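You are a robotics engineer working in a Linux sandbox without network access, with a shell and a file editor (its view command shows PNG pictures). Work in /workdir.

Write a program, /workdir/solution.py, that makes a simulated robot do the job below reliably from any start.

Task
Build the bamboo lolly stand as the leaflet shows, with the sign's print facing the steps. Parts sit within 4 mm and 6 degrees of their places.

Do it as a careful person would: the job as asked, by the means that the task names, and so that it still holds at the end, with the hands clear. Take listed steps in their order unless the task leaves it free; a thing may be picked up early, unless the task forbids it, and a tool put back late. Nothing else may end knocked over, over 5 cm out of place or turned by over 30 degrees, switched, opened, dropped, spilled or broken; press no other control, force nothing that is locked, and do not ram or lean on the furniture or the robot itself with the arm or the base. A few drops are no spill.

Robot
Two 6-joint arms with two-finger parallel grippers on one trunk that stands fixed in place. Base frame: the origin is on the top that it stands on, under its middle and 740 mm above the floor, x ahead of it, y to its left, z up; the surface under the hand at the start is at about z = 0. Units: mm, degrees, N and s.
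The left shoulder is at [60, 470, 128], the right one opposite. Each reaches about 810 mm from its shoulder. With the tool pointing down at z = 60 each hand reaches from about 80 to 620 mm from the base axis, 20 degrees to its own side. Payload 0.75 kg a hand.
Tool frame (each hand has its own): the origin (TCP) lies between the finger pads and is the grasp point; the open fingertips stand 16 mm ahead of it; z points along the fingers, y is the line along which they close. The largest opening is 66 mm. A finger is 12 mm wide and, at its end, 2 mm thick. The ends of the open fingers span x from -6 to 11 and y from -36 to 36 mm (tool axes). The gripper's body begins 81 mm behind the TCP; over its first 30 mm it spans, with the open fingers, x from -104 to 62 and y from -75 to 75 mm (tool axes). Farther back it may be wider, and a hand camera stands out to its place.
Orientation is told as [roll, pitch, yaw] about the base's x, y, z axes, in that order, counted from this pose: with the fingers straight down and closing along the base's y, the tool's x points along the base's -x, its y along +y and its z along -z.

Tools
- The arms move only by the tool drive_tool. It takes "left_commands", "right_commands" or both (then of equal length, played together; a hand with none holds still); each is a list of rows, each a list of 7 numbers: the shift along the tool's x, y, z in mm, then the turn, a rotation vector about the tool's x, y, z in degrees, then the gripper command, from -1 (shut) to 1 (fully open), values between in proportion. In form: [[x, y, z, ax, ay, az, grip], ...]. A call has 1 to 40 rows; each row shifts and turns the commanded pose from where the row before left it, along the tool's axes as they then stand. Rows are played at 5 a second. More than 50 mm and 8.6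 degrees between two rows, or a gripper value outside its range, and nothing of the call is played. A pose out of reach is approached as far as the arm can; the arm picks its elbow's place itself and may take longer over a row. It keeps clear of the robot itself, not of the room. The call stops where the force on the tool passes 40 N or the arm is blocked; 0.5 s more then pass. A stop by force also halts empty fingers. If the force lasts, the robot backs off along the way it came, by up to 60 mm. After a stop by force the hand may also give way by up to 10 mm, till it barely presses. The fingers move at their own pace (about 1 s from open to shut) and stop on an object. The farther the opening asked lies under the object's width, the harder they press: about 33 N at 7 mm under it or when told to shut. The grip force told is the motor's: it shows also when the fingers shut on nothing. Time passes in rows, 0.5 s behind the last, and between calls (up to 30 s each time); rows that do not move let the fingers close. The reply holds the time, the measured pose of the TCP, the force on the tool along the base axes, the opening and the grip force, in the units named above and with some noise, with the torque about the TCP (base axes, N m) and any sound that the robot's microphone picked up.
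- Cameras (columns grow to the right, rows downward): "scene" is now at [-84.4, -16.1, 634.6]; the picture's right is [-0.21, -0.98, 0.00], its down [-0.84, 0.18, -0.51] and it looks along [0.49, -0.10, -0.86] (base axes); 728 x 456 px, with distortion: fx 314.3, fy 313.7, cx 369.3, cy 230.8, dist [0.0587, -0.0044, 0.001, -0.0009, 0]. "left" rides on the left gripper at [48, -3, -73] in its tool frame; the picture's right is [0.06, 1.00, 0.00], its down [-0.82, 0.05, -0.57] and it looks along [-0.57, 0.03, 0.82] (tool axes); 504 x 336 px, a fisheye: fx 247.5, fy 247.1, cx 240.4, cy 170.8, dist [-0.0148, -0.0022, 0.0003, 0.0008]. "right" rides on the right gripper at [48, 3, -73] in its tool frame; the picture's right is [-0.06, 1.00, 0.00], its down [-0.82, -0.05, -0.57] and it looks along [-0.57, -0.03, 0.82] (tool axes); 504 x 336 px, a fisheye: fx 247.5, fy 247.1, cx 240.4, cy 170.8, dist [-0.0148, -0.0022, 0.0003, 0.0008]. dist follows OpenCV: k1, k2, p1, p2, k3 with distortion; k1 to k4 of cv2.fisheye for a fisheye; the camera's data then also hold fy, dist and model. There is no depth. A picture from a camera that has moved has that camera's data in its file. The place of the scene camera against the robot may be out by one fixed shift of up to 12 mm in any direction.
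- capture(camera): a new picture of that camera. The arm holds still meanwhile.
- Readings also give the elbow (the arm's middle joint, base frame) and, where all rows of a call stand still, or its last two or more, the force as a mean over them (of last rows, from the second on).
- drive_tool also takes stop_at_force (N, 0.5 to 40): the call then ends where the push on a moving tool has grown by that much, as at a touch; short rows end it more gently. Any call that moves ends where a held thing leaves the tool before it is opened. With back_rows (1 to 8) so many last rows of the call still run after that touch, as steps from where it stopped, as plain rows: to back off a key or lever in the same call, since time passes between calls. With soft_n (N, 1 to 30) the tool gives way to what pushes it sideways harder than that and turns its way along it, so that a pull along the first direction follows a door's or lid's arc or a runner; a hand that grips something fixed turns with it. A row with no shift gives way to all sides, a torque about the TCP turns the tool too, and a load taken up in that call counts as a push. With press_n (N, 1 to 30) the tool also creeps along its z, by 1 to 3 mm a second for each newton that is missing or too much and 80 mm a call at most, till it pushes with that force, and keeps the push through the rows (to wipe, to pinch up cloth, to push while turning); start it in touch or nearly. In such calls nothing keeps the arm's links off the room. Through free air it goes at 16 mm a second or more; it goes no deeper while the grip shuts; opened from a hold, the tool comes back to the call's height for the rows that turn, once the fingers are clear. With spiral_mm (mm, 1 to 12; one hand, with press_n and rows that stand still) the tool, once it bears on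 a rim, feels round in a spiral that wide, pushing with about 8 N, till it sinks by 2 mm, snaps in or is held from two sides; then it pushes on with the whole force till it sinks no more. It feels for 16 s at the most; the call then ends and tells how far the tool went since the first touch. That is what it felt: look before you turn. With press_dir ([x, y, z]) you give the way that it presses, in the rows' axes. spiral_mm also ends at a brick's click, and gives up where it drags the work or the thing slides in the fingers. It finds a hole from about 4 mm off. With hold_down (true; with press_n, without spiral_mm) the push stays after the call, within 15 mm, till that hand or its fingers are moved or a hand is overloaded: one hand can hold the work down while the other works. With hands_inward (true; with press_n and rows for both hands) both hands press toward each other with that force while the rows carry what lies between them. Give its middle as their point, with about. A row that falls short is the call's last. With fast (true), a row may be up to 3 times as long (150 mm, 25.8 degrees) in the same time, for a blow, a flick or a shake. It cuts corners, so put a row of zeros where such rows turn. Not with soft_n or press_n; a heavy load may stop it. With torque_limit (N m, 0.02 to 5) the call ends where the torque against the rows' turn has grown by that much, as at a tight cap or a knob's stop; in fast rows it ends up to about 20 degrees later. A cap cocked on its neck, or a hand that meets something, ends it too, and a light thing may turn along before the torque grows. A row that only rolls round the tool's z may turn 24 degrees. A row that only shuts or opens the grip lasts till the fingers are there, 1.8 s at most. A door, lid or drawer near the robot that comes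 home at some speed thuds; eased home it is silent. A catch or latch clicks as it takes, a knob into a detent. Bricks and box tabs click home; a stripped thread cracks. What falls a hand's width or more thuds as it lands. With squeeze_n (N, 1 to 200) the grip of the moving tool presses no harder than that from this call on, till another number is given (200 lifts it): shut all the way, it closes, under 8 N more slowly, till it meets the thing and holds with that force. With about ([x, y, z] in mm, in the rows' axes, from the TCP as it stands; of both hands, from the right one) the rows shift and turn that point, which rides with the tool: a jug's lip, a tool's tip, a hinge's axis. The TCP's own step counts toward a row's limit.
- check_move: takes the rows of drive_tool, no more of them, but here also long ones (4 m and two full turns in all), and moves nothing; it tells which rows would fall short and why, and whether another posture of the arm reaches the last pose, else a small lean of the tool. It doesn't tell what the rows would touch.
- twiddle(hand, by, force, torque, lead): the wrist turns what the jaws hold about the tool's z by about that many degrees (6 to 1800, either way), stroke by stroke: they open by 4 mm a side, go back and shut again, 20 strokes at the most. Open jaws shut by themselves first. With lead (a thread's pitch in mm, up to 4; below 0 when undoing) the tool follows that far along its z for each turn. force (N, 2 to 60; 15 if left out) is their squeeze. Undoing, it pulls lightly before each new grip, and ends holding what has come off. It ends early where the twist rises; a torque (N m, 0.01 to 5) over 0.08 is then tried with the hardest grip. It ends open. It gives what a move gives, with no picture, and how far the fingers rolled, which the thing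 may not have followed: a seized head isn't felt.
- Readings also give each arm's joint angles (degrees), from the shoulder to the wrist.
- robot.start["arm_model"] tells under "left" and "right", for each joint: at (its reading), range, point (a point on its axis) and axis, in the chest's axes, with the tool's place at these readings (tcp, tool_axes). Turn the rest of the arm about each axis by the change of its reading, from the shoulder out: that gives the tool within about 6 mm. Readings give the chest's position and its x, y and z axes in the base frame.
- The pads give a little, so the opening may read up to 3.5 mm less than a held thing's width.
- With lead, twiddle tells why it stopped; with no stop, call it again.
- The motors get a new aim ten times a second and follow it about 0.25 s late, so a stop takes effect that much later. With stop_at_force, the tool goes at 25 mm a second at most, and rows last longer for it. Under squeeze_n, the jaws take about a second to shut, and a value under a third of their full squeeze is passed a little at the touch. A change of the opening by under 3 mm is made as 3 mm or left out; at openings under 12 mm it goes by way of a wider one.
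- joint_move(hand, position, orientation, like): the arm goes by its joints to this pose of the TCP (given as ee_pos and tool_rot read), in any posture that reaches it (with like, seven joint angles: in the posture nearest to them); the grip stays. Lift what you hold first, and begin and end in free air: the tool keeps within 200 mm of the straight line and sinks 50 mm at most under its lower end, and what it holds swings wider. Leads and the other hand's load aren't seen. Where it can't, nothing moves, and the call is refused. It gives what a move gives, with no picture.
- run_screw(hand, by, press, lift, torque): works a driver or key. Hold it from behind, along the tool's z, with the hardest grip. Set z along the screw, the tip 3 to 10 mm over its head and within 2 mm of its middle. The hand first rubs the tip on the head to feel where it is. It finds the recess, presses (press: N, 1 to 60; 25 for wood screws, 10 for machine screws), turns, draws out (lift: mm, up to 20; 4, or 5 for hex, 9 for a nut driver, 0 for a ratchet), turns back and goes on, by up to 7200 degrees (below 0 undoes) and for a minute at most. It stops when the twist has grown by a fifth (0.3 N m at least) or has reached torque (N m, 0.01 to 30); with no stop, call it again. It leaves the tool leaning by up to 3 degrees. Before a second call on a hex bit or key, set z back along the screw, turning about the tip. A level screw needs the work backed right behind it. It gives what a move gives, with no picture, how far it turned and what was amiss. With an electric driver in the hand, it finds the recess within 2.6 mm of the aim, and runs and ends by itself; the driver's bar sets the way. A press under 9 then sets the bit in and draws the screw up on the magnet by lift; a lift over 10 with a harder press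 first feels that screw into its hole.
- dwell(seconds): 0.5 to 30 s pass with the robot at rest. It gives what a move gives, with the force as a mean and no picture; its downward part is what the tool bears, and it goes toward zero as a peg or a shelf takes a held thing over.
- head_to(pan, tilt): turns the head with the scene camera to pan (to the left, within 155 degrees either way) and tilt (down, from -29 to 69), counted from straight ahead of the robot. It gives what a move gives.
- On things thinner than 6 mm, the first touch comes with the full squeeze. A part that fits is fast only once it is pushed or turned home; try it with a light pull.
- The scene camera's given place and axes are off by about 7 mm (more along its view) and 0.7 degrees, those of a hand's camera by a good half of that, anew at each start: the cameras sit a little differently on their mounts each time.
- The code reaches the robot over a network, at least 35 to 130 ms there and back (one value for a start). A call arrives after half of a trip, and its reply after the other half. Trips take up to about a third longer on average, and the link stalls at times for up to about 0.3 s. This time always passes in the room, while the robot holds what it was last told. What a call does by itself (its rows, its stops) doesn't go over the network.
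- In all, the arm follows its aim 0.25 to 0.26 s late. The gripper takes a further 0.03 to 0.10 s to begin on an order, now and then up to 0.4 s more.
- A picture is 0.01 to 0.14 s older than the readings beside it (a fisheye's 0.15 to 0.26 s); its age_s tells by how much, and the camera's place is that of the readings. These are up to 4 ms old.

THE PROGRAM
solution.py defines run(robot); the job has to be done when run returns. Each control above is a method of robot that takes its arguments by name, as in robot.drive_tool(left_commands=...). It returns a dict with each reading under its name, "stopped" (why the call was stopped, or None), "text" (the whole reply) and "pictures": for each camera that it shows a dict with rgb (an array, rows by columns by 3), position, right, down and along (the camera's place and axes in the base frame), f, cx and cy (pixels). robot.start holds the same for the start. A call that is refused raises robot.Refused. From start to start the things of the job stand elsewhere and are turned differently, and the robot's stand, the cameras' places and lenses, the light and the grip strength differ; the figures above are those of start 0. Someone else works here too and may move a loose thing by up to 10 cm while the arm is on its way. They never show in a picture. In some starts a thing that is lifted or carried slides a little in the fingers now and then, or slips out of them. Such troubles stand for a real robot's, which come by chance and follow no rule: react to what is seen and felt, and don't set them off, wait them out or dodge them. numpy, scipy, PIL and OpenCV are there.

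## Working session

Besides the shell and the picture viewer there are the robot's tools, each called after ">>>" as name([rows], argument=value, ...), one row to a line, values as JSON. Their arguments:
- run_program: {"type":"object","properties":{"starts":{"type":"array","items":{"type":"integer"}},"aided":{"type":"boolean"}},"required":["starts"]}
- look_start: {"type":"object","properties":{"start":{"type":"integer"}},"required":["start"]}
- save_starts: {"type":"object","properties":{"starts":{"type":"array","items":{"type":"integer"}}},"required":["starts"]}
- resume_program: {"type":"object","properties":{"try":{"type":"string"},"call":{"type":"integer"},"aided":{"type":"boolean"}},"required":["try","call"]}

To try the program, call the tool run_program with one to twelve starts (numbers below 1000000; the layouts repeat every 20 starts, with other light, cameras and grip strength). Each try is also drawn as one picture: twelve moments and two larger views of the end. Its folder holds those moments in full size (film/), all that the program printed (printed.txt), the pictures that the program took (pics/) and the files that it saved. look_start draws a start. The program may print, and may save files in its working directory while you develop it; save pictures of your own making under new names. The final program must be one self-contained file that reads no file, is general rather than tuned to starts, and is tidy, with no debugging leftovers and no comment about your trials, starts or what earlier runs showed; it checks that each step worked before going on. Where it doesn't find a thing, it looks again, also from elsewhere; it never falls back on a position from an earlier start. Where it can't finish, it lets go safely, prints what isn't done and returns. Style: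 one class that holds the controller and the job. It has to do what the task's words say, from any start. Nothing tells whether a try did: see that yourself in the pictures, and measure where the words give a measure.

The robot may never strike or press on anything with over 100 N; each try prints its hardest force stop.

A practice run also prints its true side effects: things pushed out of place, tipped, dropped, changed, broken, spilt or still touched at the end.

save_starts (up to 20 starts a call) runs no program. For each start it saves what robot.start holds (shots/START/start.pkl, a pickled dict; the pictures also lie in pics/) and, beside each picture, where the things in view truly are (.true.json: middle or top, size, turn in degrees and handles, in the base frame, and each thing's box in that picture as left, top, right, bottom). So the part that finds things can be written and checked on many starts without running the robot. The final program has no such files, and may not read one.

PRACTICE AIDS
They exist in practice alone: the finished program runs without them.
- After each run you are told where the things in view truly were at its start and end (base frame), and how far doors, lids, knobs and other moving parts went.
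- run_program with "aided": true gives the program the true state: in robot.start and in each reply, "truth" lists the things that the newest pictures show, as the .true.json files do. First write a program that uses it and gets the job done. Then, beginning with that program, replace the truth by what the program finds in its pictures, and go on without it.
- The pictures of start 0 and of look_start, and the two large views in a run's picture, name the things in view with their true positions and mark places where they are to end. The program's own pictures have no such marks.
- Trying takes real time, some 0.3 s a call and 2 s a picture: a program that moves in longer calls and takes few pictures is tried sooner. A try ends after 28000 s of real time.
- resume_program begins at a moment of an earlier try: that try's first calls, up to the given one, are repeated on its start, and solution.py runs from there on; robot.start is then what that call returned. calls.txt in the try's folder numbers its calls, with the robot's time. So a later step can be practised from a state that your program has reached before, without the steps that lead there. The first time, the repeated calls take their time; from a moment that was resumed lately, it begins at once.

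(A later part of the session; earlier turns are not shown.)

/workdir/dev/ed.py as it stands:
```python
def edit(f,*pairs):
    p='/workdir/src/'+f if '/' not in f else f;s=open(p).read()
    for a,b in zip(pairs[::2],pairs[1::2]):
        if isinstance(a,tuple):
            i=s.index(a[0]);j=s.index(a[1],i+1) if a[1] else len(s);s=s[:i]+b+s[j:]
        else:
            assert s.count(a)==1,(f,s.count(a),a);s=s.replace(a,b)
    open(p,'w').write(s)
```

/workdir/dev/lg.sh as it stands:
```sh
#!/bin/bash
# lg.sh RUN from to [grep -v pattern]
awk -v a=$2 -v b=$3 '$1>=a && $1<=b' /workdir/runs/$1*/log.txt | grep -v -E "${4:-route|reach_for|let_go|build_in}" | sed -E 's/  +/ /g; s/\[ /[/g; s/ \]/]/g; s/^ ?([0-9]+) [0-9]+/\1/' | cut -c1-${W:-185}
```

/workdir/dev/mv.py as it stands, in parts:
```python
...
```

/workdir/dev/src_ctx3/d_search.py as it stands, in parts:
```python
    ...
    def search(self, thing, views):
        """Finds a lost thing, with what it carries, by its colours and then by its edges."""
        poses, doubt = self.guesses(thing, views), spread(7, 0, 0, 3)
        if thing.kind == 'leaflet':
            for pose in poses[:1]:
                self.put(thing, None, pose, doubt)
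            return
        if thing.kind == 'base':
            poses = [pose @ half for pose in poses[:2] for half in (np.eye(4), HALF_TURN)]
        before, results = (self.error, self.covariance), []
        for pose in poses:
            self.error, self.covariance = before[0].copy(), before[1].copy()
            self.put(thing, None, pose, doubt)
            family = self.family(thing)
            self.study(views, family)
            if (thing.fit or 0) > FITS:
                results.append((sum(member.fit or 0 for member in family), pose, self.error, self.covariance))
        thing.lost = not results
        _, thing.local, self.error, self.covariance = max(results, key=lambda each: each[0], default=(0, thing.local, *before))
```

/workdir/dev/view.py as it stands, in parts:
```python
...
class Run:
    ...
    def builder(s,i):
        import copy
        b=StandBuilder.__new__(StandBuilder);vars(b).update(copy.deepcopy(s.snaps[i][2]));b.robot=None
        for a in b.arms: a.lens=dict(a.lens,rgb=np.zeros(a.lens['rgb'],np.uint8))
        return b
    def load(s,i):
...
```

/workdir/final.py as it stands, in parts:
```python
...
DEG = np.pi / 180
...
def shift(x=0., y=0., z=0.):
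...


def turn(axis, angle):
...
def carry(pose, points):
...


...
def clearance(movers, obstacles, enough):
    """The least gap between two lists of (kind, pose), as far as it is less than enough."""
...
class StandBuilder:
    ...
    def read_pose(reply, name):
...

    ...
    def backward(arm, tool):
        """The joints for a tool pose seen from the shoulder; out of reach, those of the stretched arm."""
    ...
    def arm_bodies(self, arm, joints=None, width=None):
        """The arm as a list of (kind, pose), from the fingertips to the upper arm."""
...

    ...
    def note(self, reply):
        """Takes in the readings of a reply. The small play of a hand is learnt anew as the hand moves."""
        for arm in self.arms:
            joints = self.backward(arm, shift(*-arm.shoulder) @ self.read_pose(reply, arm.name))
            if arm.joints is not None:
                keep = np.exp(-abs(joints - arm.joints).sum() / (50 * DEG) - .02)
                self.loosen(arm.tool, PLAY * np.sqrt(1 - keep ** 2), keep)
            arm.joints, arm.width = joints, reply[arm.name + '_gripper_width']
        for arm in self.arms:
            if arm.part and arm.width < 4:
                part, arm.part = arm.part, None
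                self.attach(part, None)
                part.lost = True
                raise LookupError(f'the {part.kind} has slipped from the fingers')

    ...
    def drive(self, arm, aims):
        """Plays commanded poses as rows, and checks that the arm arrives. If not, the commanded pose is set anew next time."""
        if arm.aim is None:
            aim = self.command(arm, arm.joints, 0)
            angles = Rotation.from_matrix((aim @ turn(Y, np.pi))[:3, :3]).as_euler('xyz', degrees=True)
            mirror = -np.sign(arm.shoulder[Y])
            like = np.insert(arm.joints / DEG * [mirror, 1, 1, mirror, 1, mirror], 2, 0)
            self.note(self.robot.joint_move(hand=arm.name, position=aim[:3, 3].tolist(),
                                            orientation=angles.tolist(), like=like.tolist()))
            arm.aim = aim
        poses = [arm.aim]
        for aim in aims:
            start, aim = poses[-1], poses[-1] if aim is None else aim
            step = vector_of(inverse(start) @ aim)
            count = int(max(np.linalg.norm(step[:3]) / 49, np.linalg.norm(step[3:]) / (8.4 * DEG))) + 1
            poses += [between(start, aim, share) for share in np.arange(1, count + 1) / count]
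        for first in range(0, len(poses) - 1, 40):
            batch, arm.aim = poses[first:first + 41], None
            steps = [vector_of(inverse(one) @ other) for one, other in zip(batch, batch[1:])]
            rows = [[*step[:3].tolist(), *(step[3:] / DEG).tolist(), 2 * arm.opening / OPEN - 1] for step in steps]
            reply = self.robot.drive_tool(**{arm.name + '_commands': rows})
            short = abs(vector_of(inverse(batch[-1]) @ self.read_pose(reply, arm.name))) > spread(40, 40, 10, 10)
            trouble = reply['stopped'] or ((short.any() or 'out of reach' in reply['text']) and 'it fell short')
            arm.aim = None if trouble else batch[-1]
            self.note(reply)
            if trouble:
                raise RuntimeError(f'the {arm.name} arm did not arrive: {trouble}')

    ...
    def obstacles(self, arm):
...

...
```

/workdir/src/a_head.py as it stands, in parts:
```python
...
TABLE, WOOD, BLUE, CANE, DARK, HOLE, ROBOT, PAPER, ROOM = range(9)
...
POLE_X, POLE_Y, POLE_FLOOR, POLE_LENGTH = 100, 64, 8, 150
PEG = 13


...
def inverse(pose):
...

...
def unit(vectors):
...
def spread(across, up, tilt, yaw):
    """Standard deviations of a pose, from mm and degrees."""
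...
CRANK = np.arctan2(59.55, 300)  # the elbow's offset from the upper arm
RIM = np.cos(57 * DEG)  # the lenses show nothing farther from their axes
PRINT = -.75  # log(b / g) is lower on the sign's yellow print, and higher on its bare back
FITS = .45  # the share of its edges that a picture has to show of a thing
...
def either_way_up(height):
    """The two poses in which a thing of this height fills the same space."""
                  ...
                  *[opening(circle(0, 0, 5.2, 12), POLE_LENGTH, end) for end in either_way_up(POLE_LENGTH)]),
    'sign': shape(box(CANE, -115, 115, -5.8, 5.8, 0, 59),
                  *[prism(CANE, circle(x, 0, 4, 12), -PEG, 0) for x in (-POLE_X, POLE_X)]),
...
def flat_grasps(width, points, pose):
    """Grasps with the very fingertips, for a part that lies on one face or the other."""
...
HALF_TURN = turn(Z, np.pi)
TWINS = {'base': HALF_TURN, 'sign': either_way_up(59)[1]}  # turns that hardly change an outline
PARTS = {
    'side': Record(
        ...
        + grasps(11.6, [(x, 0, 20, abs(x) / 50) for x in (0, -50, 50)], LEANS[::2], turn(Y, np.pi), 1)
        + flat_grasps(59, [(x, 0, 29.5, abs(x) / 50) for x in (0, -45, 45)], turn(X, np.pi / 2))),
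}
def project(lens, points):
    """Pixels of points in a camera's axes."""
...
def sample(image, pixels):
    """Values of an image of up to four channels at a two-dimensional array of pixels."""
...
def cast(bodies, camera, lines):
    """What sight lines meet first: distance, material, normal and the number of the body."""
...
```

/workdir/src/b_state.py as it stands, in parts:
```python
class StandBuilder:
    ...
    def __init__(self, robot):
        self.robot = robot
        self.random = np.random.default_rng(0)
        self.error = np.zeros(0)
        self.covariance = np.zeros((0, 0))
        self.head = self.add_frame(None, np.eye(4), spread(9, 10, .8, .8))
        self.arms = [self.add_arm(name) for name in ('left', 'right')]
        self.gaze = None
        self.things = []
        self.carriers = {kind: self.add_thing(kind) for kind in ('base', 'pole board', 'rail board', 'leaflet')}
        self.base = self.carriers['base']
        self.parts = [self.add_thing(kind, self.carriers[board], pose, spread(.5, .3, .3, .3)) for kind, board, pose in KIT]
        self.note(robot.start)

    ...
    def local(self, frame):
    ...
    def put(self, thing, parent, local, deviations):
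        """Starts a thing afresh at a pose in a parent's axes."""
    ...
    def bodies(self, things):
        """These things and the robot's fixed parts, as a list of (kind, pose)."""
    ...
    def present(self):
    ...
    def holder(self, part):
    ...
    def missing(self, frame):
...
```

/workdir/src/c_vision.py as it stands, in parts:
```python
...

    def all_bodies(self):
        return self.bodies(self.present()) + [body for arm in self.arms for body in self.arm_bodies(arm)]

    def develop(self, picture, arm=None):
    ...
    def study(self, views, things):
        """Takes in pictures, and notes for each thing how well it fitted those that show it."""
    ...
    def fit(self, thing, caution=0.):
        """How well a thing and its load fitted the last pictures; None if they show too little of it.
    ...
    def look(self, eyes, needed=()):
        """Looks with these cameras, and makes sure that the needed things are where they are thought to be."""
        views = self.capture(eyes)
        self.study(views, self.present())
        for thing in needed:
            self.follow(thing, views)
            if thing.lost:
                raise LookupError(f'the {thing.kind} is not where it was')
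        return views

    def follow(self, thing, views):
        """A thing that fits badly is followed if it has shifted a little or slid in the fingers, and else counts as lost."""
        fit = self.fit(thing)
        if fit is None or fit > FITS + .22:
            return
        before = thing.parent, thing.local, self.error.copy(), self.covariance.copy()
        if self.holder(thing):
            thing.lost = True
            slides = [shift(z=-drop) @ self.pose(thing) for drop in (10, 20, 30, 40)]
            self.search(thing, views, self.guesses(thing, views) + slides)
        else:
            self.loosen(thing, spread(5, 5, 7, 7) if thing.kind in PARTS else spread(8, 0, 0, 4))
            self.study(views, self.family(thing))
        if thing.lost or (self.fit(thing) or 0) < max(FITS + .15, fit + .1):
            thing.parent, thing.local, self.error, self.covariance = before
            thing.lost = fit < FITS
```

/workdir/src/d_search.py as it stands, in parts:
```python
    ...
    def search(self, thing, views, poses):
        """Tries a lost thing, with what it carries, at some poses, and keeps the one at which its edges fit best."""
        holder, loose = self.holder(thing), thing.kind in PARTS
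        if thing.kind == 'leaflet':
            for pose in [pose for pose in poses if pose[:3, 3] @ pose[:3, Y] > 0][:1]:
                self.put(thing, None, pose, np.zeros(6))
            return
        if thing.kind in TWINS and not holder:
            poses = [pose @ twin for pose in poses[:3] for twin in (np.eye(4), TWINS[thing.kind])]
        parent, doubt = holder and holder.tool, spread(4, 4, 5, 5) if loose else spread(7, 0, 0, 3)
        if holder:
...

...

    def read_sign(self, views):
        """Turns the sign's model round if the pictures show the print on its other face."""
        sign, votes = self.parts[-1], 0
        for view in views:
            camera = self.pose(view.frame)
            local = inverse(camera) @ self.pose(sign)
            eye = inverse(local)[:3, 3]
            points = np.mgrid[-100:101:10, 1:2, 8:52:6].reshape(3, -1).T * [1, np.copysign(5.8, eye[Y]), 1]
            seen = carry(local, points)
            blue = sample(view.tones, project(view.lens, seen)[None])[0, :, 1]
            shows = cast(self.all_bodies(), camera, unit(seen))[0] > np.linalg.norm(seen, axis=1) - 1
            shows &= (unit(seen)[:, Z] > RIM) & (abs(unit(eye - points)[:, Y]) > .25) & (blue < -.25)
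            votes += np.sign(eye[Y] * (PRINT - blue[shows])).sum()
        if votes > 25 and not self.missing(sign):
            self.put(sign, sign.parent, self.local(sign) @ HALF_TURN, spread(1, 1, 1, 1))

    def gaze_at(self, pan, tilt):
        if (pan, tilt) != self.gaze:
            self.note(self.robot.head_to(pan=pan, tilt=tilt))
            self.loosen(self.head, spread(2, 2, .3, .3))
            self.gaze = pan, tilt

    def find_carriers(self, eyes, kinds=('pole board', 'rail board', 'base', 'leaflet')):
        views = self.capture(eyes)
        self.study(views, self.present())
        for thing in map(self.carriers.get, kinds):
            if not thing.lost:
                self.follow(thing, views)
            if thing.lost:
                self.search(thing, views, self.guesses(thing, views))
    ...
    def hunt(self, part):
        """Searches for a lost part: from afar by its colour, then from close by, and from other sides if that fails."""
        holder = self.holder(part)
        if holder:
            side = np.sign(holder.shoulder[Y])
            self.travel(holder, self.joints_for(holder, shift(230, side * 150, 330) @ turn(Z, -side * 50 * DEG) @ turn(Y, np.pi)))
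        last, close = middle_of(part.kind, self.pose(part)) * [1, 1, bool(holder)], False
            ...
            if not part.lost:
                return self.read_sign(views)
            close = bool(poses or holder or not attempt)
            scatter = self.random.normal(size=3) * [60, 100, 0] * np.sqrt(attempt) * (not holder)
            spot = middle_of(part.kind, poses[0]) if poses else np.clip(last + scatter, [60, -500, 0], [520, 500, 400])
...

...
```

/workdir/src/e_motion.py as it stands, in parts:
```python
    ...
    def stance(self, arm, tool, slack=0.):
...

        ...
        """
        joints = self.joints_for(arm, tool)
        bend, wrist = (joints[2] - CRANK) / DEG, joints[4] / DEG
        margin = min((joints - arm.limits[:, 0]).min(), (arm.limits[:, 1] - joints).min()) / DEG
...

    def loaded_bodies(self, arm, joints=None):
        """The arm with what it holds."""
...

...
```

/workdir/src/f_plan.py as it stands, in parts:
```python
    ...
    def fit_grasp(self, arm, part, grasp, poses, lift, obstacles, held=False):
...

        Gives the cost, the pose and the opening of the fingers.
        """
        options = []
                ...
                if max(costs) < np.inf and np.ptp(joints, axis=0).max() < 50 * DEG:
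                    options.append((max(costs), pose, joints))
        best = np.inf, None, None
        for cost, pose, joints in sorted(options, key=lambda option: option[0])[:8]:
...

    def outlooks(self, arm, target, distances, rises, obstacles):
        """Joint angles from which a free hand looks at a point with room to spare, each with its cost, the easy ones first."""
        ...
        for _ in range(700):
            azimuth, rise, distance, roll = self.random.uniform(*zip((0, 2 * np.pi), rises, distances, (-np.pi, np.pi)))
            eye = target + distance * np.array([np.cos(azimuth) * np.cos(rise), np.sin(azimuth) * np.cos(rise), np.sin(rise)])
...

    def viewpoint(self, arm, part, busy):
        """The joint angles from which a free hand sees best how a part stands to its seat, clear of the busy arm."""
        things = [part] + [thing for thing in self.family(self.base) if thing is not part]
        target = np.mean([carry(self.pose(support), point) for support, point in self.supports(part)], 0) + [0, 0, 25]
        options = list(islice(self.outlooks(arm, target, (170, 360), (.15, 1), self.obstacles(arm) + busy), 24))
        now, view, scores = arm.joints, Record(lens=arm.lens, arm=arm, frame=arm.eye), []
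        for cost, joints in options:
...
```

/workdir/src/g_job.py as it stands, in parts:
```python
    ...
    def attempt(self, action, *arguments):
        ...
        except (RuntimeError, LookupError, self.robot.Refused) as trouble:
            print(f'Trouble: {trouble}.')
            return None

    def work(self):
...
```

```bash
cd /workdir; python3 dev/ev.py 021 9 | cut -c1-130 | grep -E "==|DROP|MOVED|XX|!!|LOST|SEARCH si7" | grep -v "has slipped" | awk '{ $2=""; print }' | sed 's/LookupError//; s/RuntimeError//' | uniq -f1 | head -130
```

```text
==  si0:4 si1:0 si1:4 ra2:4 ra3:4 ra4:0 ra4:4 po5:0 po5:4 po6:0 po6:4 si7:5 le
105  DROP si1 [333.8 145.2 173.6]
121  SEARCH si1 1 LOST
294  MOVED ba 71
298  FOLLOW ba 0.03 -> 0.08 LOST [0. 0. 0. 0. 0. 0.]
298  XX  the base is not where it was
359  DROP po5 [381.6 155.3 242.5]
375  SEARCH po5 1 LOST
432  MOVED poB 24
451  DROP po6 [364.5 338.3 256.3]
467  SEARCH po6 1 LOST
==  si0:0 si0:5 si1:6 ra2:4 ra3:4 ra4:4 po5:4 po6:6 si7:0 po5:4 si7:4 le
30  DROP si0 [298.5 174.6 187.6]
46  SEARCH si0 1 LOST
107  MOVED poB 82
112  FOLLOW poB 0.08 -> 0.22 LOST [0. 0. 0. 0. 0. 0.]
112  XX  the pole board is not where it was
140  DROP si1 [245.4 -65.3 60.9]
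354  MOVED ba 48
496  DROP si7 [288.9 -224.3 292.]
512  SEARCH si7 1 LOST
518  SEARCH si7 5 LOST
524  SEARCH si7 5 [322.5 -175.1 33.9 111.9 -2.9 -0.7]
==  si0:0 si0:4 si1:0 si1:5 ra2:4 ra3:0 ra3:4 ra4:5 po5:4 po6:5 si7:5 le
30  DROP si0 [281.5 244.6 208.5]
46  SEARCH si0 1 LOST
120  DROP si1 [316.6 352.4 83.5]
136  SEARCH si1 1 LOST
264  MOVED ba 21
265  DROP ra3 [338.1 -299.4 263.6]
281  SEARCH ra3 1 LOST
391  MOVED poB 37
==  si0:4 si1:15 ra2:0 ra2:4 ra3:4 ra4:0 ra4:5 po5:4 po6:10 si7:0 si7:0 si7:5 le
80  MOVED ba 27
196  DROP ra2 [237.3 -271.2 100.]
212  SEARCH ra2 1 LOST
336  DROP ra4 [278.1 -37.6 244.1]
352  SEARCH ra4 1 LOST
464  MOVED poB 15
566  DROP si7 [331.4 -209.3 168.9]
582  SEARCH si7 1 LOST
588  SEARCH si7 5 [318.1 -208.5 21.1 42.1 -101.2 -89.9]
606  !! drive_tool stopped in row 8 (right hand): the held thing left the tool; the commanded pose is now the measured one
621  SEARCH si7 1 LOST
627  SEARCH si7 5 [331.1 -198.5 20.2 40.8 -101.9 -91.7]
==  si0:5 si1:5 le [26.4 -14.9 -133.]
68  MOVED poB 48
134  !! drive_tool None ["right hand out of reach, approached as far as the arm can: row 2 (row 2: the arm would meet the r
134  XX  the right arm did not arrive: it fell short
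155  !! drive_tool None ["right hand out of reach, approached as far as the arm can: row 3 (row 3: the arm would meet the r
155  XX  the right arm did not arrive: it fell short
176  !! drive_tool None ["right hand out of reach, approached as far as the arm can: row 3 (row 3: the arm would meet the r
239  !! drive_tool None ["right hand out of reach, approached as far as the arm can: row 2 (row 2: the arm would meet the r
260  !! drive_tool None ["right hand out of reach, approached as far as the arm can: row 4 (row 4: the arm would meet the r
281  !! drive_tool None ["right hand out of reach, approached as far as the arm can: row 2 (row 2: the arm would meet the r
302  !! drive_tool None ["right hand out of reach, approached as far as the arm can: row 3 (row 3: the arm would meet the r
386  !! drive_tool None ["right hand out of reach, approached as far as the arm can: row 2 (row 2: the arm would meet the r
407  !! drive_tool None ["right hand out of reach, approached as far as the arm can: row 3 (row 3: the arm would meet the r
428  !! drive_tool None ["right hand out of reach, approached as far as the arm can: row 2 (row 2: the arm would meet the r
449  !! drive_tool None ["right hand out of reach, approached as far as the arm can: row 3 (row 3: the arm would meet the r
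470  !! drive_tool None ["right hand out of reach, approached as far as the arm can: row 2 (row 2: the arm would meet the r
491  !! drive_tool None ["right hand out of reach, approached as far as the arm can: row 3 (row 3: the arm would meet the r
554  !! drive_tool None ["right hand out of reach, approached as far as the arm can: row 4 (row 4: the arm would meet the r
575  !! drive_tool None ["right hand out of reach, approached as far as the arm can: row 3 (row 3: the arm would meet the r
==  si0:6 si1:0 si1:4 ra2:4 ra3:0 ra3:4 ra4:4 po5:4 po6:4 si7:0 si7:6 le
13  MOVED poB 66
17  FOLLOW poB 0.02 -> 0.17 LOST [0. 0. 0. 0. 0. 0.]
17  XX  the pole board is not where it was
106  DROP si1 [233. 414. 228.4]
122  SEARCH si1 1 LOST
246  MOVED ba 57
247  DROP ra3 [292.9 -330.4 92.]
251  FOLLOW ba 0.03 -> 0.11 LOST [0. 0. 0. 0. 0. 0.]
263  SEARCH ra3 1 LOST
489  DROP si7 [347.6 -353.5 230.1]
505  SEARCH si7 1 LOST
511  SEARCH si7 5 [289.4 -326.3 23.4 -62.9 77.3 -78.]
==  si0:0 si0:4 si1:6 si1:4 ra2:4 ra3:4 ra4:0 ra4:4 po5:0 po5:4 po6:0 po6:4 si7:6 le
30  DROP si0 [258.7 207.8 150.3]
46  SEARCH si0 1 LOST
159  XX  the left arm cannot move that way
368  DROP ra4 [299.4 -93.2 259.4]
384  SEARCH ra4 1 LOST
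441  MOVED poB 80
448  FOLLOW poB 0.00 -> 0.06 LOST [0. 0. 0. 0. 0. 0.]
448  XX  the pole board is not where it was
476  DROP po5 [356.9 51.2 111.6]
492  SEARCH po5 1 LOST
498  SEARCH po5 3 LOST
572  MOVED ba 71
576  FOLLOW ba 0.02 -> 0.15 LOST [0. 0. 0. 0. 0. 0.]
576  XX  the base is not where it was
==  si0:4 si1:4 ra2:4 ra3:4 ra4:4 po5:0 po5:4 po6:0 po6:5 si7:0 si7:5 le
29  MOVED ba 26
167  MOVED raB 75
272  FOLLOW raB 0.25 -> 0.25 LOST [0. 0. 0. 0. 0. 0.]
272  XX  the rail board is not where it was
275  SEARCH raB 4 LOST
283  SEARCH raB 1 LOST
286  SEARCH raB 4 LOST
290  SEARCH raB 1 LOST
293  SEARCH raB 3 LOST
302  FOLLOW ra4 0.00 -> 0.03 LOST [0. 0. 0. 0. 0. 0.]
306  SEARCH ra4 1 LOST
381  DROP po5 [366.1 167.9 78.5]
397  SEARCH po5 1 LOST
474  DROP po6 [342.1 209.8 197.3]
490  SEARCH po6 1 LOST
571  DROP si7 [342.7 -207.7 258.1]
587  SEARCH si7 1 LOST
593  SEARCH si7 5 [286.4 -209.9 4.8 89.8 6.3 6.5]
639  SEARCH si7 8 [246.2 -81.6 168.9 -3.5 -12.6 105.]
```

```bash
cd /workdir; grep -m3 '!!' runs/021_start13/log.txt | cut -c1-330; dev/lg.sh 021_start13 120 135 XX; W=150 dev/lg.sh 021_start19 160 306 'route|move|grip' | grep -v miss | head -40
```

```text
 134  211    !! drive_tool None ["right hand out of reach, approached as far as the arm can: row 2 (row 2: the arm would meet the robot's body; short by 4.0 mm and 1.0 degrees)"]
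 155  238    !! drive_tool None ["right hand out of reach, approached as far as the arm can: row 3 (row 3: the arm would meet the robot's body; short by 4.0 mm and 2.0 degrees)"]
 176  265    !! drive_tool None ["right hand out of reach, approached as far as the arm can: row 3 (row 3: the arm would meet the robot's body; short by 8.0 mm and 3.0 degrees)"]
123 24.0R[ba:93 si1:89] 24.1L[ba:99 si1:95] 24.2S[ba:95 si1:92]
123 plan ra2 right (-1,0,9 l0+) 0.0 None
123 pick ra2
123 route l 2 [-25. -25. 97. 1. 109. 11.]
125 grip l 66 65.9
125 route r 2 [25. -27. 145. 2. 64. -62.]
129 25.0R[raB:94 ra2:99 si7:0] 25.1S[raB:95 ra2:90]
130 move r [2.4 -0.2 -30.1] err [0. -0.1 -0.1] [-0.4 -1. -0.3]
133 26.0R[raB:91 ra2:99] 26.1S[raB:95 ra2:90]
134 !! drive_tool None ["right hand out of reach, approached as far as the arm can: row 2 (row 2: the arm would meet the robot's body; short by 4.0 mm and 1.0 degrees)"]
134 withdraw left
134 withdraw right
167 32.0L[ba:67 si1:91] 32.1R[ba:97 si1:85] 32.2S[ba:95] si1[0.6 0.8 0.6 0.4 -0.5 -0.1]
167 MOVED raB 75
167 plan ra2 right (1,0,9 l0+) 0.0 None
167 pick ra2
173 FOLLOW raB 0.07 -> 0.68 [1.6 -15.5 0. -0. 0. 4.3]
173 33.0R[raB:12 ra2:99 ra4:5 si7:5] 33.1S[raB:70 ra2:77 ra4:35 si7:0] raB[1.2 -13.6 -0. 0. -0. 4.4]
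177 34.0R[raB:10 ra2:99 ra4:1] 34.1S[raB:62 ra2:77 ra4:24 si7:0]
180 35.0R[raB:9 ra2:99 ra4:0]
185 36.0R[ra2:99 ra4:4] 36.1S[ra2:88 ra4:24 si7:0] ra2[-0.1 0.6 -0.1 -0.2 0.1 -0.]
185 plan ra2 right (-1,0,9 l0+) 0.0 None
185 put_in right ra2
218 42.0L[ba:87 raB:37 ra2:92] 42.1R[ba:99 raB:41 ra2:99] 42.2S[ba:96 ra2:99 ra4:42]
218 plan ra3 right (-1,0,9 l0+) 0.1 None
218 pick ra3
223 FOLLOW raB 0.54 -> 0.53 [0. 0. 0. 0. 0. 0.]
223 43.0R[raB:26 ra3:99 ra4:2 si7:0] 43.1S[raB:73 ra3:83 ra4:28 si7:0]
227 FOLLOW raB 0.58 -> 0.58 [0. 0. 0. 0. 0. 0.]
227 44.0R[raB:27 ra3:99 ra4:5] 44.1S[raB:74 ra3:82 ra4:32 si7:0]
230 45.0R[raB:39 ra3:99 ra4:1]
235 46.0R[raB:16 ra3:99 ra4:11 si7:0] 46.1S[ra3:92 ra4:35 si7:0]
235 plan ra3 right (0,0,9 l0+) 0.0 None
235 put_in right ra3
267 52.0L[ba:91 ra3:88] 52.1R[ba:99 ra3:99] 52.2S[ba:95 ra4:47]
267 plan ra4 right (1,0,9 l0+) 3.0 None
267 pick ra4
272 FOLLOW raB 0.25 -> 0.25 LOST [0. 0. 0. 0. 0. 0.]
272 XX LookupError the rail board is not where it was
272 withdraw left
272 withdraw right
273 work
275 SEARCH raB 4 LOST
279 SEARCH raB 4 LOST
283 SEARCH raB 1 LOST
286 SEARCH raB 4 LOST
290 SEARCH raB 1 LOST
293 SEARCH raB 3 LOST
297 SEARCH raB 2 [303.6 -430.4 -0. -0. -0. -102.9]
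302 61.0S[ra4:0] 61.1L[] 61.2R[ra4:0]
302 FOLLOW ra4 0.00 -> 0.03 LOST [0. 0. 0. 0. 0. 0.]
302 hunt ra4
```

```bash
cd /workdir/dev; cat > t30.py <<'E'
from view import *
rows=[]
for d in sorted(glob.glob('/workdir/runs/019*')+glob.glob('/workdir/runs/021*')+glob.glob('/workdir/runs/014_start13*')):
    r=d.split('/')[-1];R=Run(r);b=R.builder(0);b.error*=0
    bad=[int(l.split()[0]) for l in open(d+'/log.txt') if "robot's body" in l]
    for n,(name,kw,o) in enumerate(R.log,1):
        if name!='drive_tool': continue
        for a in b.arms:
            if a.name+'_commands' not in kw: continue
            j=b.backward(a,shift(*-a.shoulder)@b.read_pose(o,a.name))
            if j[2]<125*DEG: continue
            B=b.arm_bodies(a,j,o[a.name+'_gripper_width']);foot=[('arm foot',shift(*a.shoulder))];T=B[4][1]
            rel=lambda p:np.hypot(*(p-a.shoulder)[:2])
            rows.append((clearance(B[:5],foot,200),clearance(B[:5],B[6:],200),rel(T[:3,3]),rel(carry(T,np.array([0,0,-100.]))),rel(carry(T,np.array([-90,0,-115.]))),*(j/DEG),n in bad,r[:3]+r[9:]))
rows.sort(key=lambda x:x[0]);seen={}
for x in rows:
    k=(x[-1],x[-2]);seen[k]=seen.get(k,0)+1
    if seen[k]<=2 and len(seen)<10: print(np.array(x[:11]).round(),x[11:])
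E
python3 t30.py
```

```text
[ 10.  28. 200. 204. 272.  40. -13. 147.  -0.  49. -49.] (False, '0192')
[ 12.   5. 217. 195. 125. -38. -31. 143.   9.  56. 142.] (False, '02114')
[ 13.  16. 176. 178. 237.  25. -21. 151.   2.  51. -62.] (True, '02113')
[ 13.  16. 175. 178. 237.  25. -20. 150.   2.  52. -62.] (True, '02113')
[ 13.  16. 175. 178. 237.  25. -21. 150.   2.  52. -62.] (False, '01413')
[ 16.  23. 175. 192. 261.  33. -11. 147. -13.  57. -34.] (False, '02119')
[ 16.  12. 173. 176. 235.  26. -27. 145.   2.  64. -62.] (False, '02113')
[ 16.  24. 176. 192. 261.  33. -11. 147. -13.  57. -34.] (False, '01919')
[ 16.  28. 200. 204. 272.  40. -17. 144.  -0.  55. -49.] (False, '0192')
[ 16.  10. 175. 177. 237.  25. -23. 149.   2.  56. -62.] (False, '02113')
[ 17.  14. 174. 177. 235.  25. -29. 144.   2.  66. -62.] (False, '01413')
[ 18.  34. 206. 209. 283.  41. -12. 146.   2.  48. -44.] (False, '01917')
[ 18.  35. 207. 210. 283.  41. -12. 146.   2.  48. -44.] (False, '01917')
[ 18.  34. 207. 210. 284.  41. -12. 146.   2.  48. -44.] (False, '02117')
[ 18.  35. 207. 210. 284.  41. -12. 146.   2.  48. -44.] (False, '02117')
[ 19.  32. 216. 210. 279.  42. -14. 147.   1.  43. -47.] (False, '02114')
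[ 21.  19. 173. 190. 259.  32. -19. 142. -12.  69. -38.] (False, '02119')
[ 22.  18. 173. 191. 260.  32. -19. 143. -12.  68. -37.] (False, '01919')
```

```bash
cd /workdir/dev; python3 - <<'E'
from ed import edit
edit('b_state.py',"        self.gaze = None\n","        self.gaze = None\n        self.setbacks = np.zeros((0, 4, 4))\n")
edit('e_motion.py',
("        bend, wrist = (joints[2] - CRANK)","    def loaded_bodies"),
"""        elbow, wrist = joints[2] / DEG, joints[4] / DEG
        margin = min((joints - arm.limits[:, 0]).min(), (arm.limits[:, 1] - joints).min()) / DEG
        outreach = arm.upper * np.sin(joints[1] + CRANK) + arm.fore * np.sin(joints[1] + joints[2])
        if min((elbow - 38) / 9, (146 - elbow) / 4, (wrist - 20) / 9, (margin - 8) / 6, (outreach - 150) / 70) < -slack:
            return joints, np.inf
        strains = (73 - elbow) / 28, (elbow - 136) / 8, (45 - wrist) / 22, (16 - margin) / 8, joints[3] / DEG / 110
        return joints, np.square(np.maximum(strains[:4], 0)).sum() + strains[4] ** 2 + (joints[5] / DEG / 260) ** 2

""")
edit('e_motion.py',
("        strains = (73 - elbow)","    def loaded_bodies"),
"""        strains = np.maximum([(73 - elbow) / 28, (elbow - 136) / 8, (45 - wrist) / 22, (16 - margin) / 8], 0)
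        return joints, np.square([*strains, joints[3] / DEG / 110, joints[5] / DEG / 260]).sum()

""")
edit('f_plan.py',
"""        Gives the cost, the pose and the opening of the fingers.
""","""        Gives the cost, the pose and the opening of the fingers. Poses near those of earlier setbacks cost more.
""",
"""                    options.append((max(costs), pose, joints))
""","""                    apart = np.square((self.setbacks - tool) * [2, 2, 2, 1 / 45]).sum((1, 2))
                    options.append((max(costs) + 2 * np.exp(-apart).sum(), pose, joints))
""")
edit('g_job.py',
"""            print(f'Trouble: {trouble}.')
""","""            print(f'Trouble: {trouble}.')
            self.setbacks = np.array([*self.setbacks, *(self.pose(arm.tool) for arm in self.arms)])
""")
edit('c_vision.py',
"""        before = thing.parent, thing.local, self.error.copy(), self.covariance.copy()
        if self.holder(thing):
            thing.lost = True
""","""        before = thing.parent, thing.local, self.error.copy(), self.covariance.copy()
        enough = max(FITS + .15, fit + .1) if fit > FITS or self.holder(thing) else FITS + .3
        if self.holder(thing):
            thing.lost = True
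""",
"if thing.lost or (self.fit(thing) or 0) < max(FITS + .15, fit + .1):","if thing.lost or (self.fit(thing) or 0) < enough:",
"""                raise LookupError(f'the {thing.kind} is not where it was')
        return views
""","""                raise LookupError(f'the {thing.kind} is not where it was')
            if thing.kind == 'sign' and self.read_sign(views):
                raise LookupError('the sign is another way round')
        return views
""")
edit('d_search.py',
("    def read_sign(self","    def gaze_at("),
'''    def read_sign(self, views):
        """Turns the sign's model if its print and its pegs show it to be another way round. True if so."""
        sign = self.parts[-1]
        if self.missing(sign):
            return False
        pose, others = self.pose(sign), self.all_bodies([sign])
        ways = [half @ over for half in (np.eye(4), HALF_TURN) for over in either_way_up(SIGN_HEIGHT)]
        pegs = np.mgrid[-1.5:2:1.5, 0:1, -9:-3:2.5].reshape(3, -1).T + [POLE_X, 0, 0]
        pegs = np.vstack([carry(way, pegs) for way in ways])
        points = np.vstack([pegs, np.mgrid[-100:101:10, 0:1, 12:50:7].reshape(3, -1).T])
        votes = np.zeros(4)
        for view in views:
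            camera = self.pose(view.frame)
            lines = unit(carry(inverse(camera) @ pose, points))
            pixels = project(view.lens, lines)[None]
            cane, blue = sample(view.chances, pixels)[0, :, CANE - WOOD], sample(view.tones, pixels)[0, :, 1]
            shows = (lines[:, Z] > RIM) & (blue != 0)
            telling = shows & (cast(others, camera, lines)[1] < PAPER) & (np.arange(len(points)) < len(pegs))
            broad = shows & (blue < -.25) & (abs(lines @ camera[:3, :3].T @ pose[:3, Y]) > .25)
            for index, way in enumerate(ways):
                _, material, normal, number = cast([('sign', pose @ way)] + others, camera, lines)
                printed = (number == 0) & (normal @ (pose @ way)[:3, Y] < -.99)
                votes[index] += (cane - .4) @ (telling & (material == CANE)) + np.sign(PRINT - blue) @ (broad & printed) / 4
        self.votes = votes
        if votes.max() > votes[0] + 5:
            self.put(sign, sign.parent, self.local(sign) @ ways[votes.argmax()], spread(1, 1, 1, 1))
        return votes.max() > votes[0] + 5

''',
"""                return self.read_sign(views)
""","""                self.read_sign(views)
                return
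""",
"""        if thing.kind in TWINS and not holder:
            poses = [pose @ twin for pose in poses[:3] for twin in (np.eye(4), TWINS[thing.kind])]
""","""        if thing.kind == 'base':
            poses = [pose @ half for pose in poses[:2] for half in (np.eye(4), HALF_TURN)]
""")
edit('c_vision.py',
"""    def all_bodies(self):
        return self.bodies(self.present()) + [body for arm in self.arms for body in self.arm_bodies(arm)]
""","""    def all_bodies(self, without=()):
        things = [thing for thing in self.present() if thing not in without]
        return self.bodies(things) + [body for arm in self.arms for body in self.arm_bodies(arm)]
""")
edit('a_head.py',
"TWINS = {'base': HALF_TURN, 'sign': either_way_up(59)[1]}  # turns that hardly change an outline\n","",
"PEG = 13\n","SIGN_HEIGHT, PEG = 59, 13\n","-5.8, 5.8, 0, 59)","-5.8, 5.8, 0, SIGN_HEIGHT)",
"flat_grasps(59, [(x, 0, 29.5, abs","flat_grasps(SIGN_HEIGHT, [(x, 0, SIGN_HEIGHT / 2, abs")
edit('/workdir/dev/view.py',"b.robot=None\n","b.robot=None;b.setbacks=np.zeros((0,4,4))\n")
E
grep -n "not in\| in self.things\|\.index(" ../src/*.py | cut -c1-170
cat > t31.py <<'E'
from view import *
import re,multiprocessing as mp
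def job(r):
    cv2.setNumThreads(1);R=Run(r);n=len(R.snaps);out=[]
    txt=open(R.d+'/log.txt').read();first=int(re.search(r'pick si7.*?(\d+)\.0[LR]\[',txt,re.S).group(1))
    for i in [2]+list(range(first,n)):
        b=R.builder(i)
        if b.missing(b.parts[7]): continue
        b,views=R.load(i);b.study(views,b.present());b.read_sign(views);v=b.votes-b.votes[0]
        out.append('%d:%d,%d'%(i,v[2],v[3]) if v.max()>1 else '%d'%(-max(v[1:])))
    return r+' '+' '.join(out)
if __name__=='__main__':
    for s in mp.Pool(2).imap(job,[d.split('/')[-1] for p in sys.argv[1:] for d in sorted(glob.glob('/workdir/runs/'+p))]): print(s,flush=True)
E
OMP_NUM_THREADS=1 OPENBLAS_NUM_THREADS=1 timeout 560 python3 t31.py 021_start7 021_start14 021_start10 021_start19 020_start1 020_start4 '019*'
```

```text
../src/b_state.py:154:        return self.bodies(thing for thing in self.things if thing not in without and not (thing.lost and thing.kind in PARTS))
../src/b_state.py:157:        return [thing for thing in self.things if not self.missing(thing)]
../src/b_state.py:167:        return [thing] + [other for other in self.things if other.parent is thing and not other.lost]
../src/c_vision.py:4:        things = [thing for thing in self.present() if thing not in without]
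../src/d_search.py:124:        """Whether a part is thought to lie on something, and not in the air or under the table."""
../src/d_search.py:208:            if part.parent in self.things and part.parent.lost:
../src/f_plan.py:120:                if link not in known:
../src/g_job.py:62:        needed = [part.parent, part] if part.parent in self.things else [part]
021_start7 2:-36,1 96:-13,2 0 0 99:-3,4 106:-49,5 107:-44,3 0 109:-40,9 110:-30,8 111:-52,7 112:-31,3 113:-31,3 114:-31,3 115:-31,3 116:-50,5 117:-43,5 118:-22,4 119:-41,6 120:-22,8 121:-48,10 122:-49,10 123:-51,10 124:-55,8 125:-56,3 0 0 0
021_start14 2:-46,3 97:-21,2 98:-13,2 0 100:-5,4 106:-49,17 107:-41,17 108:-24,5 109:-39,9 0 0 0 0 0 0 0 0 2 1 1 0 0 0 0 0
021_start10 2:-47,1 109:-23,1 110:-20,3 0 112:-10,6 23 24 8 16 20 25 8 16 0 7 0 1 1 1 1 0 0 0
021_start19 2 2 2 0 116:-1,2 9 8 8 125:-39,5 5 8 9 0 11 0 0 0 0 0 0 3 3 6 5 2 2 0 0 0
020_start1 2:-52,1 97:-31,1 98:-24,1 0 100:-20,4 11 13 5 10 110:-50,1 7 2 0 0 3 0 117:-36,1 118:-36,1
020_start4 2:-48,4 110:-25,3 111:-20,3 0 113:-13,8 12 13 8 14 0 4 4 3 2 2 0 0 0
019_start11 4 1 1 0 0 0 1 3 1 3 0 0 0 0 0
019_start15 2:-47,3 0 0 0 88:-7,2 89:-24,1 0 91:-40,2 0 2 94:-35,3 95:-57,3 96:-26,3 97:-29,3 98:-43,3
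019_start16 2:-47,1 0 79:-18,1 0 81:-8,3 0 4 0 0 0 0 0 0 0 0 0
019_start17 2:-46,1 75:-23,1 76:-15,1 0 0 0 2 5 5 5 2 2 2 0 0 0
019_start18 0 87:-15,2 88:-8,2 0 1 0 0 0 0 0 0 3 2 2 2 2 1 103:-34,1 104:-34,1 105:-41,1
019_start19 2 2 2 0 87:-1,2 0 5 3 0 0 0 3 2 0 0 0
019_start2 0 0 0 0 94:-9,3 0 0 0 0 0 0 0 0 0
019_start20 2:-49,1 78:-23,2 79:-19,2 0 81:-6,5 82:-24,6 83:-46,2 6 3 5 0 3 89:-34,1 0 0
019_start3 2:-49,1 76:-25,1 0 0 2 0 0 5 5 0 0 0 0 0
019_start32 2:-59,4 79:-28,3 80:-24,3 0 82:-16,8 0 0 0 0 0 0 0 5 5 0 0 0 0 0
019_start4 2:-49,3 83:-25,3 84:-20,3 0 86:-13,8 1 1 0 0 0 0 6 10 10 10 1 0 0 0 0
019_start5 2:-47,6 80:-20,6 81:-18,6 0 83:-8,8 84:-25,1 0 2 6 88:-46,4 89:-66,3 90:-34,4 91:-34,5 92:-34,5
```

```bash
cd /workdir/dev; python3 - <<'E'
from ed import edit
edit('d_search.py',
"""        votes = np.zeros(4)
""","""        votes, on_peg = np.zeros(4), np.arange(len(points)) < len(pegs)
""",
"telling = shows & (cast(others, camera, lines)[1] < PAPER) & (np.arange(len(points)) < len(pegs))","telling = shows & on_peg & (cast(others, camera, lines)[1] < PAPER)",
"broad = shows & (blue","broad = shows & ~on_peg & (blue")
E
sed -i "s/out.append('%d:%d,%d'%(i,v\[2\],v\[3\]) if v.max()>1 else/out.append('%d:+%d'%(i,v.max()) if v.max()>1 else/" t31.py
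OMP_NUM_THREADS=1 OPENBLAS_NUM_THREADS=1 timeout 560 python3 t31.py 021_start7 021_start14 021_start10 020_start4 019_start5 019_start4 019_start32 019_start15; python3 mv.py 1 4 021_start14:97.0:7:1.6 021_start14:97.1:7:1.6 021_start14:97.2:7:3.5 021_start14:111.0:7:1.3 021_start14:112.0:7:1.3 021_start14:112.2:7:3 021_start14:118.0:7:1.3 021_start14:122.0:7:3 >/dev/null
```

```text
021_start7 2:+1 96:+2 0 0 99:+4 106:+5 107:+3 0 109:+9 110:+8 111:+7 112:+3 113:+3 114:+3 115:+3 116:+5 117:+5 118:+4 119:+6 120:+8 121:+10 122:+10 123:+10 124:+8 125:+3 0 0 0
021_start14 2:+3 97:+2 98:+2 0 100:+4 106:+17 107:+17 108:+5 109:+9 0 0 0 0 0 0 0 0 2 1 1 0 0 0 0 0
021_start10 2:+1 109:+1 110:+3 0 112:+6 23 24 8 16 20 25 8 16 0 7 0 1 1 1 1 0 0 0
020_start4 2:+4 110:+3 111:+3 0 113:+8 12 13 8 14 0 4 4 3 2 2 0 0 0
019_start5 2:+6 80:+6 81:+6 0 83:+8 84:+1 0 2 6 88:+4 89:+3 90:+4 91:+5 92:+5
019_start4 2:+3 83:+3 84:+3 0 86:+8 1 1 0 0 0 0 6 10 10 10 1 0 0 0 0
019_start32 2:+4 79:+3 80:+3 0 82:+8 83:+2 0 0 0 0 0 0 5 5 0 0 0 0 0
019_start15 2:+3 0 0 0 88:+2 89:+1 0 91:+2 0 2 94:+3 95:+3 96:+3 97:+3 98:+3
```

View /workdir/dev/m1.png

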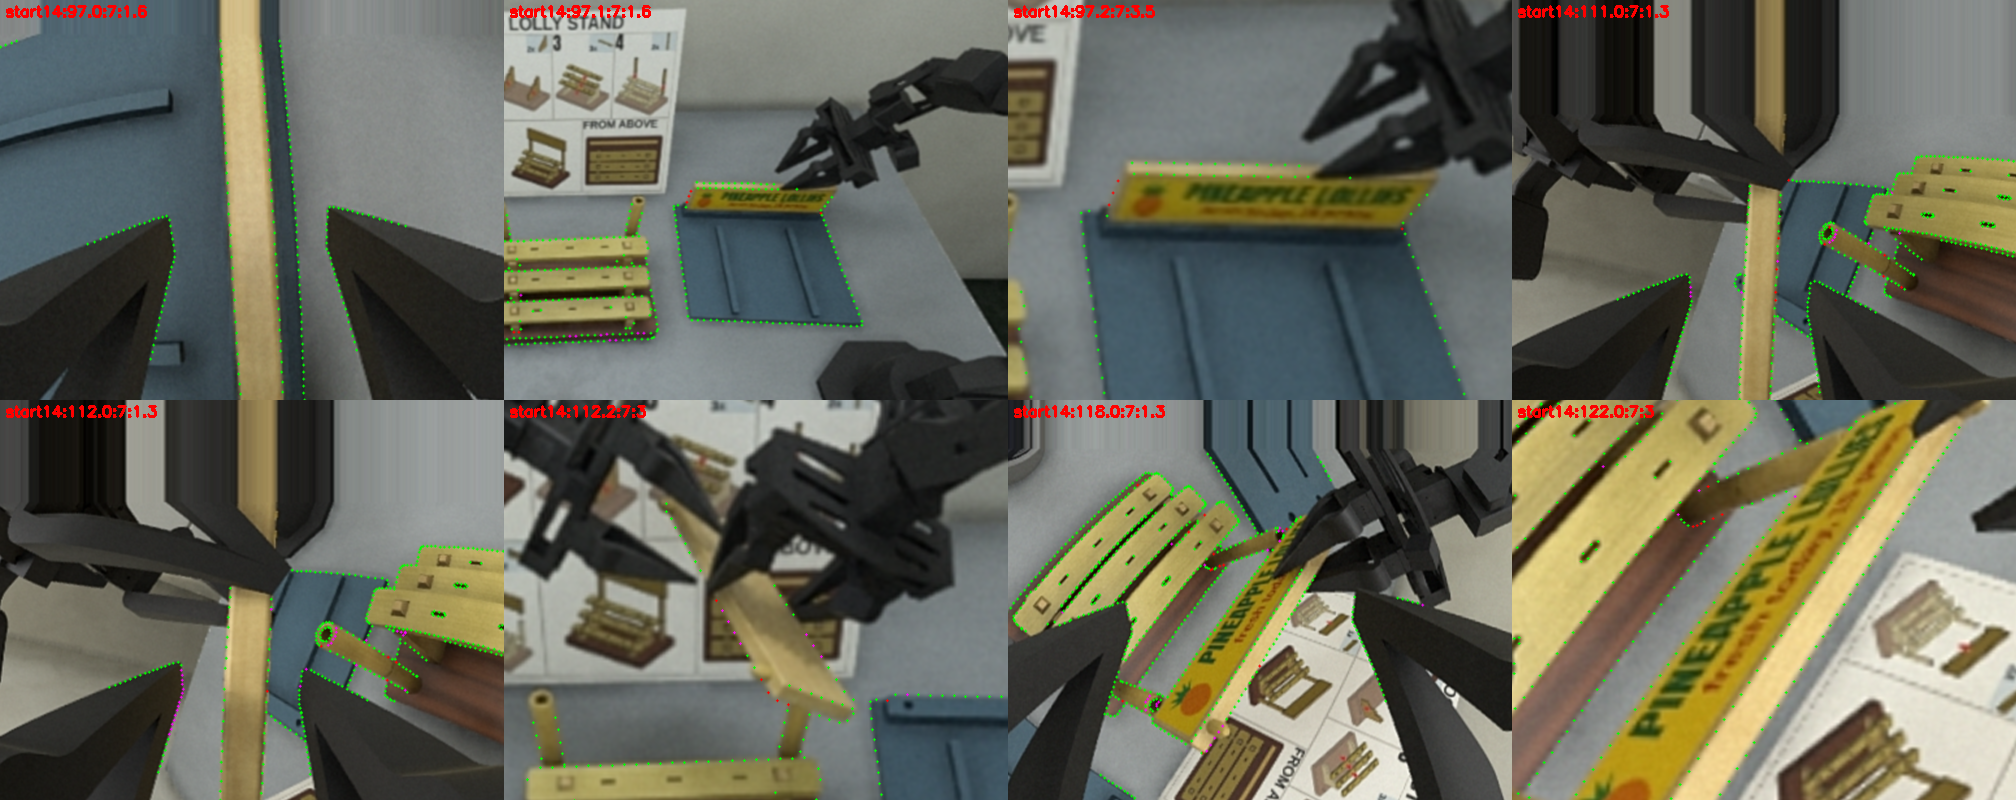

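```bash
cd /workdir/dev; python3 - <<'E'
from ed import edit
edit('d_search.py',
("    def read_sign(self","    def gaze_at("),
'''    def read_sign(self, views):
        """Turns the sign's model if the print shows on its other face, or with the green line under the red. True if so."""
        sign, backwards, upright = self.parts[-1], 0, 0
        for view in [] if self.missing(sign) else views:
            camera = self.pose(view.frame)
            local = inverse(camera) @ self.pose(sign)
            eye = inverse(local)[:3, 3]
            points = np.mgrid[-100:101:8, 1:2, 10:50:3].reshape(3, -1).T * [1, np.copysign(5.8, eye[Y]), 1]
            seen = carry(local, points)
            red, blue, _ = sample(view.tones, project(view.lens, seen)[None])[0].T
            shows = cast(self.all_bodies(), camera, unit(seen))[0] > np.linalg.norm(seen, axis=1) - 1
            shows &= (unit(seen)[:, Z] > RIM) & (abs(unit(eye - points)[:, Y]) > .25) & (blue < -.25)
            backwards += np.sign(eye[Y] * (PRINT - blue[shows])).sum()
            if shows.sum() > 80 and np.median(blue[shows]) < PRINT:
                upright += (red[shows] - red[shows].mean()) @ np.sign(SIGN_HEIGHT / 2 - points[shows, Z])
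        self.votes = backwards, upright
        self.print_read |= abs(upright) > 6
        turns = [HALF_TURN] * int(backwards > 60) + [shift(z=SIGN_HEIGHT) @ turn(Y, np.pi)] * int(upright < -6)
        for way in turns:
            self.put(sign, sign.parent, self.local(sign) @ way, spread(1, 1, 1, 1))
        return bool(turns)

''',
"""        holder = self.holder(part)
        if holder:
            side =""","""        holder = self.holder(part)
        self.print_read &= part.kind != 'sign'
        if holder:
            side =""")
edit('c_vision.py',
"""    def all_bodies(self, without=()):
        things = [thing for thing in self.present() if thing not in without]
        return self.bodies(things) + [body for arm in self.arms for body in self.arm_bodies(arm)]
""","""    def all_bodies(self):
        return self.bodies(self.present()) + [body for arm in self.arms for body in self.arm_bodies(arm)]
""")
edit('b_state.py',"        self.gaze = None\n","        self.gaze = None\n        self.print_read = False\n")
edit('f_plan.py',
"""    def outlooks(self, arm, target, distances, rises, obstacles):""","""    def outlooks(self, arm, target, distances, rises, obstacles, azimuths=(-np.pi, np.pi)):""",
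"self.random.uniform(*zip((0, 2 * np.pi), rises,","self.random.uniform(*zip(azimuths, rises,",
"""        options = list(islice(self.outlooks(arm, target, (170, 360), (.15, 1), self.obstacles(arm) + busy), 24))
""","""        front = np.arctan2(*-self.pose(self.base)[1::-1, Y])
        azimuths = front + np.array([-1, 1]) * (1.1 if part.kind == 'sign' and not self.print_read else np.pi)
        options = list(islice(self.outlooks(arm, target, (170, 360), (.15, 1), self.obstacles(arm) + busy, azimuths), 24))
""",
'''stands to its seat, clear of the busy arm."""''','''stands to its seat, clear of the busy arm.

        A sign whose print is still to be read is looked at from the front.
        """''')
edit('/workdir/dev/view.py',"b.robot=None;","b.robot=None;b.print_read=False;")
edit('/workdir/dev/t31.py',"v=b.votes-b.votes[0]","v=b.votes",("        out.append(","    return r+"),"        out.append('%d/%d'%v)\n")
E
OMP_NUM_THREADS=1 OPENBLAS_NUM_THREADS=1 timeout 560 python3 t31.py 021_start7 021_start14 021_start10 020_start4 '019*'
```

```text
021_start7 -643/85 -364/55 -338/52 0/0 -324/51 -542/0 -484/0 -97/0 -444/0 -345/0 -641/0 -350/0 -349/0 -350/0 -357/0 -571/0 -489/0 -266/0 -479/0 -266/0 -590/-62 -582/-58 -603/-63 -630/-62 -636/-61 0/0 0/0 -174/0
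021_start14 -728/76 -364/38 -295/29 0/0 -254/22 -556/0 -503/0 -238/0 -461/0 -487/0 -250/0 -221/0 0/0 -499/0 -291/-32 -469/-71 -543/-70 -534/-67 -529/-67 -524/-68 -517/-64 -724/-83 -364/-38 -364/-37 -364/-38
021_start10 -728/80 -364/46 -337/44 0/0 -299/39 -557/0 -489/0 -280/0 -491/0 -555/0 -487/0 -275/0 -478/0 -280/0 -640/57 -644/56 -644/55 -644/55 -644/50 -645/48 0/0 0/0 0/0
020_start4 -740/72 -364/41 -322/37 0/0 -292/33 -519/78 -508/82 -152/44 -461/79 -146/39 -522/42 -520/43 -506/43 -522/43 -538/39 0/0 0/0 -121/0
019_start11 -596/75 -364/48 -291/38 0/0 -266/34 -311/46 -311/47 -591/83 -586/83 -596/85 -551/72 -711/92 -351/50 -364/54 -577/77
019_start15 -689/81 -364/39 -296/32 0/0 -263/29 -308/41 -421/54 -459/58 -448/56 -459/58 -443/53 -683/76 -320/40 -364/46 -561/62
019_start16 -728/79 -364/42 -317/32 0/0 -274/29 -176/0 -487/0 -374/0 -372/0 -364/0 -372/0 -358/0 -521/0 -364/0 -364/0 -364/0
019_start17 -728/86 -364/50 -308/36 0/0 -269/34 0/0 -289/0 -322/0 -319/0 -322/0 -319/0 -317/0 -364/0 0/0 0/0 0/0
019_start18 -688/81 -364/47 -298/38 0/0 -77/-5 -162/15 -56/0 -41/0 0/0 -16/0 -282/38 -556/91 -580/80 -576/78 -573/76 -567/70 -720/85 -364/43 -364/42 -424/42
019_start19 -728/85 -364/47 -353/45 0/0 -332/44 0/0 -330/0 -353/0 -333/0 -329/0 -329/0 -329/0 -364/0 0/0 0/0 0/0
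019_start2 -728/84 -364/48 -287/36 0/0 -252/30 -286/45 -327/45 -333/45 -327/43 -302/39 -440/55 -72/0 -364/54 -489/66
019_start20 -698/71 -364/34 -338/32 0/0 -261/26 -286/0 -568/35 -585/50 -583/48 -580/48 -559/48 -728/55 -364/0 -364/0 -364/0
019_start3 -727/79 -364/43 -342/42 0/0 -284/32 0/0 -325/43 -311/45 -323/46 -336/50 -364/55 0/0 0/0 -71/0
019_start32 -728/85 -364/46 -320/40 0/0 -294/39 -49/-4 -190/20 -105/11 0/0 -132/10 0/0 -294/52 -320/59 -318/60 -316/58 -364/70 0/0 0/0 -42/0
019_start4 -749/71 -364/39 -321/35 0/0 -301/34 -293/33 -295/33 -255/25 0/0 -282/25 0/0 -311/46 -330/52 -327/51 -327/52 -323/51 -364/60 0/0 0/0 -126/0
019_start5 -695/80 -364/44 -337/42 0/0 -308/39 -291/0 -550/32 -575/36 -559/35 -541/32 -728/46 -364/0 -364/0 -364/0
```

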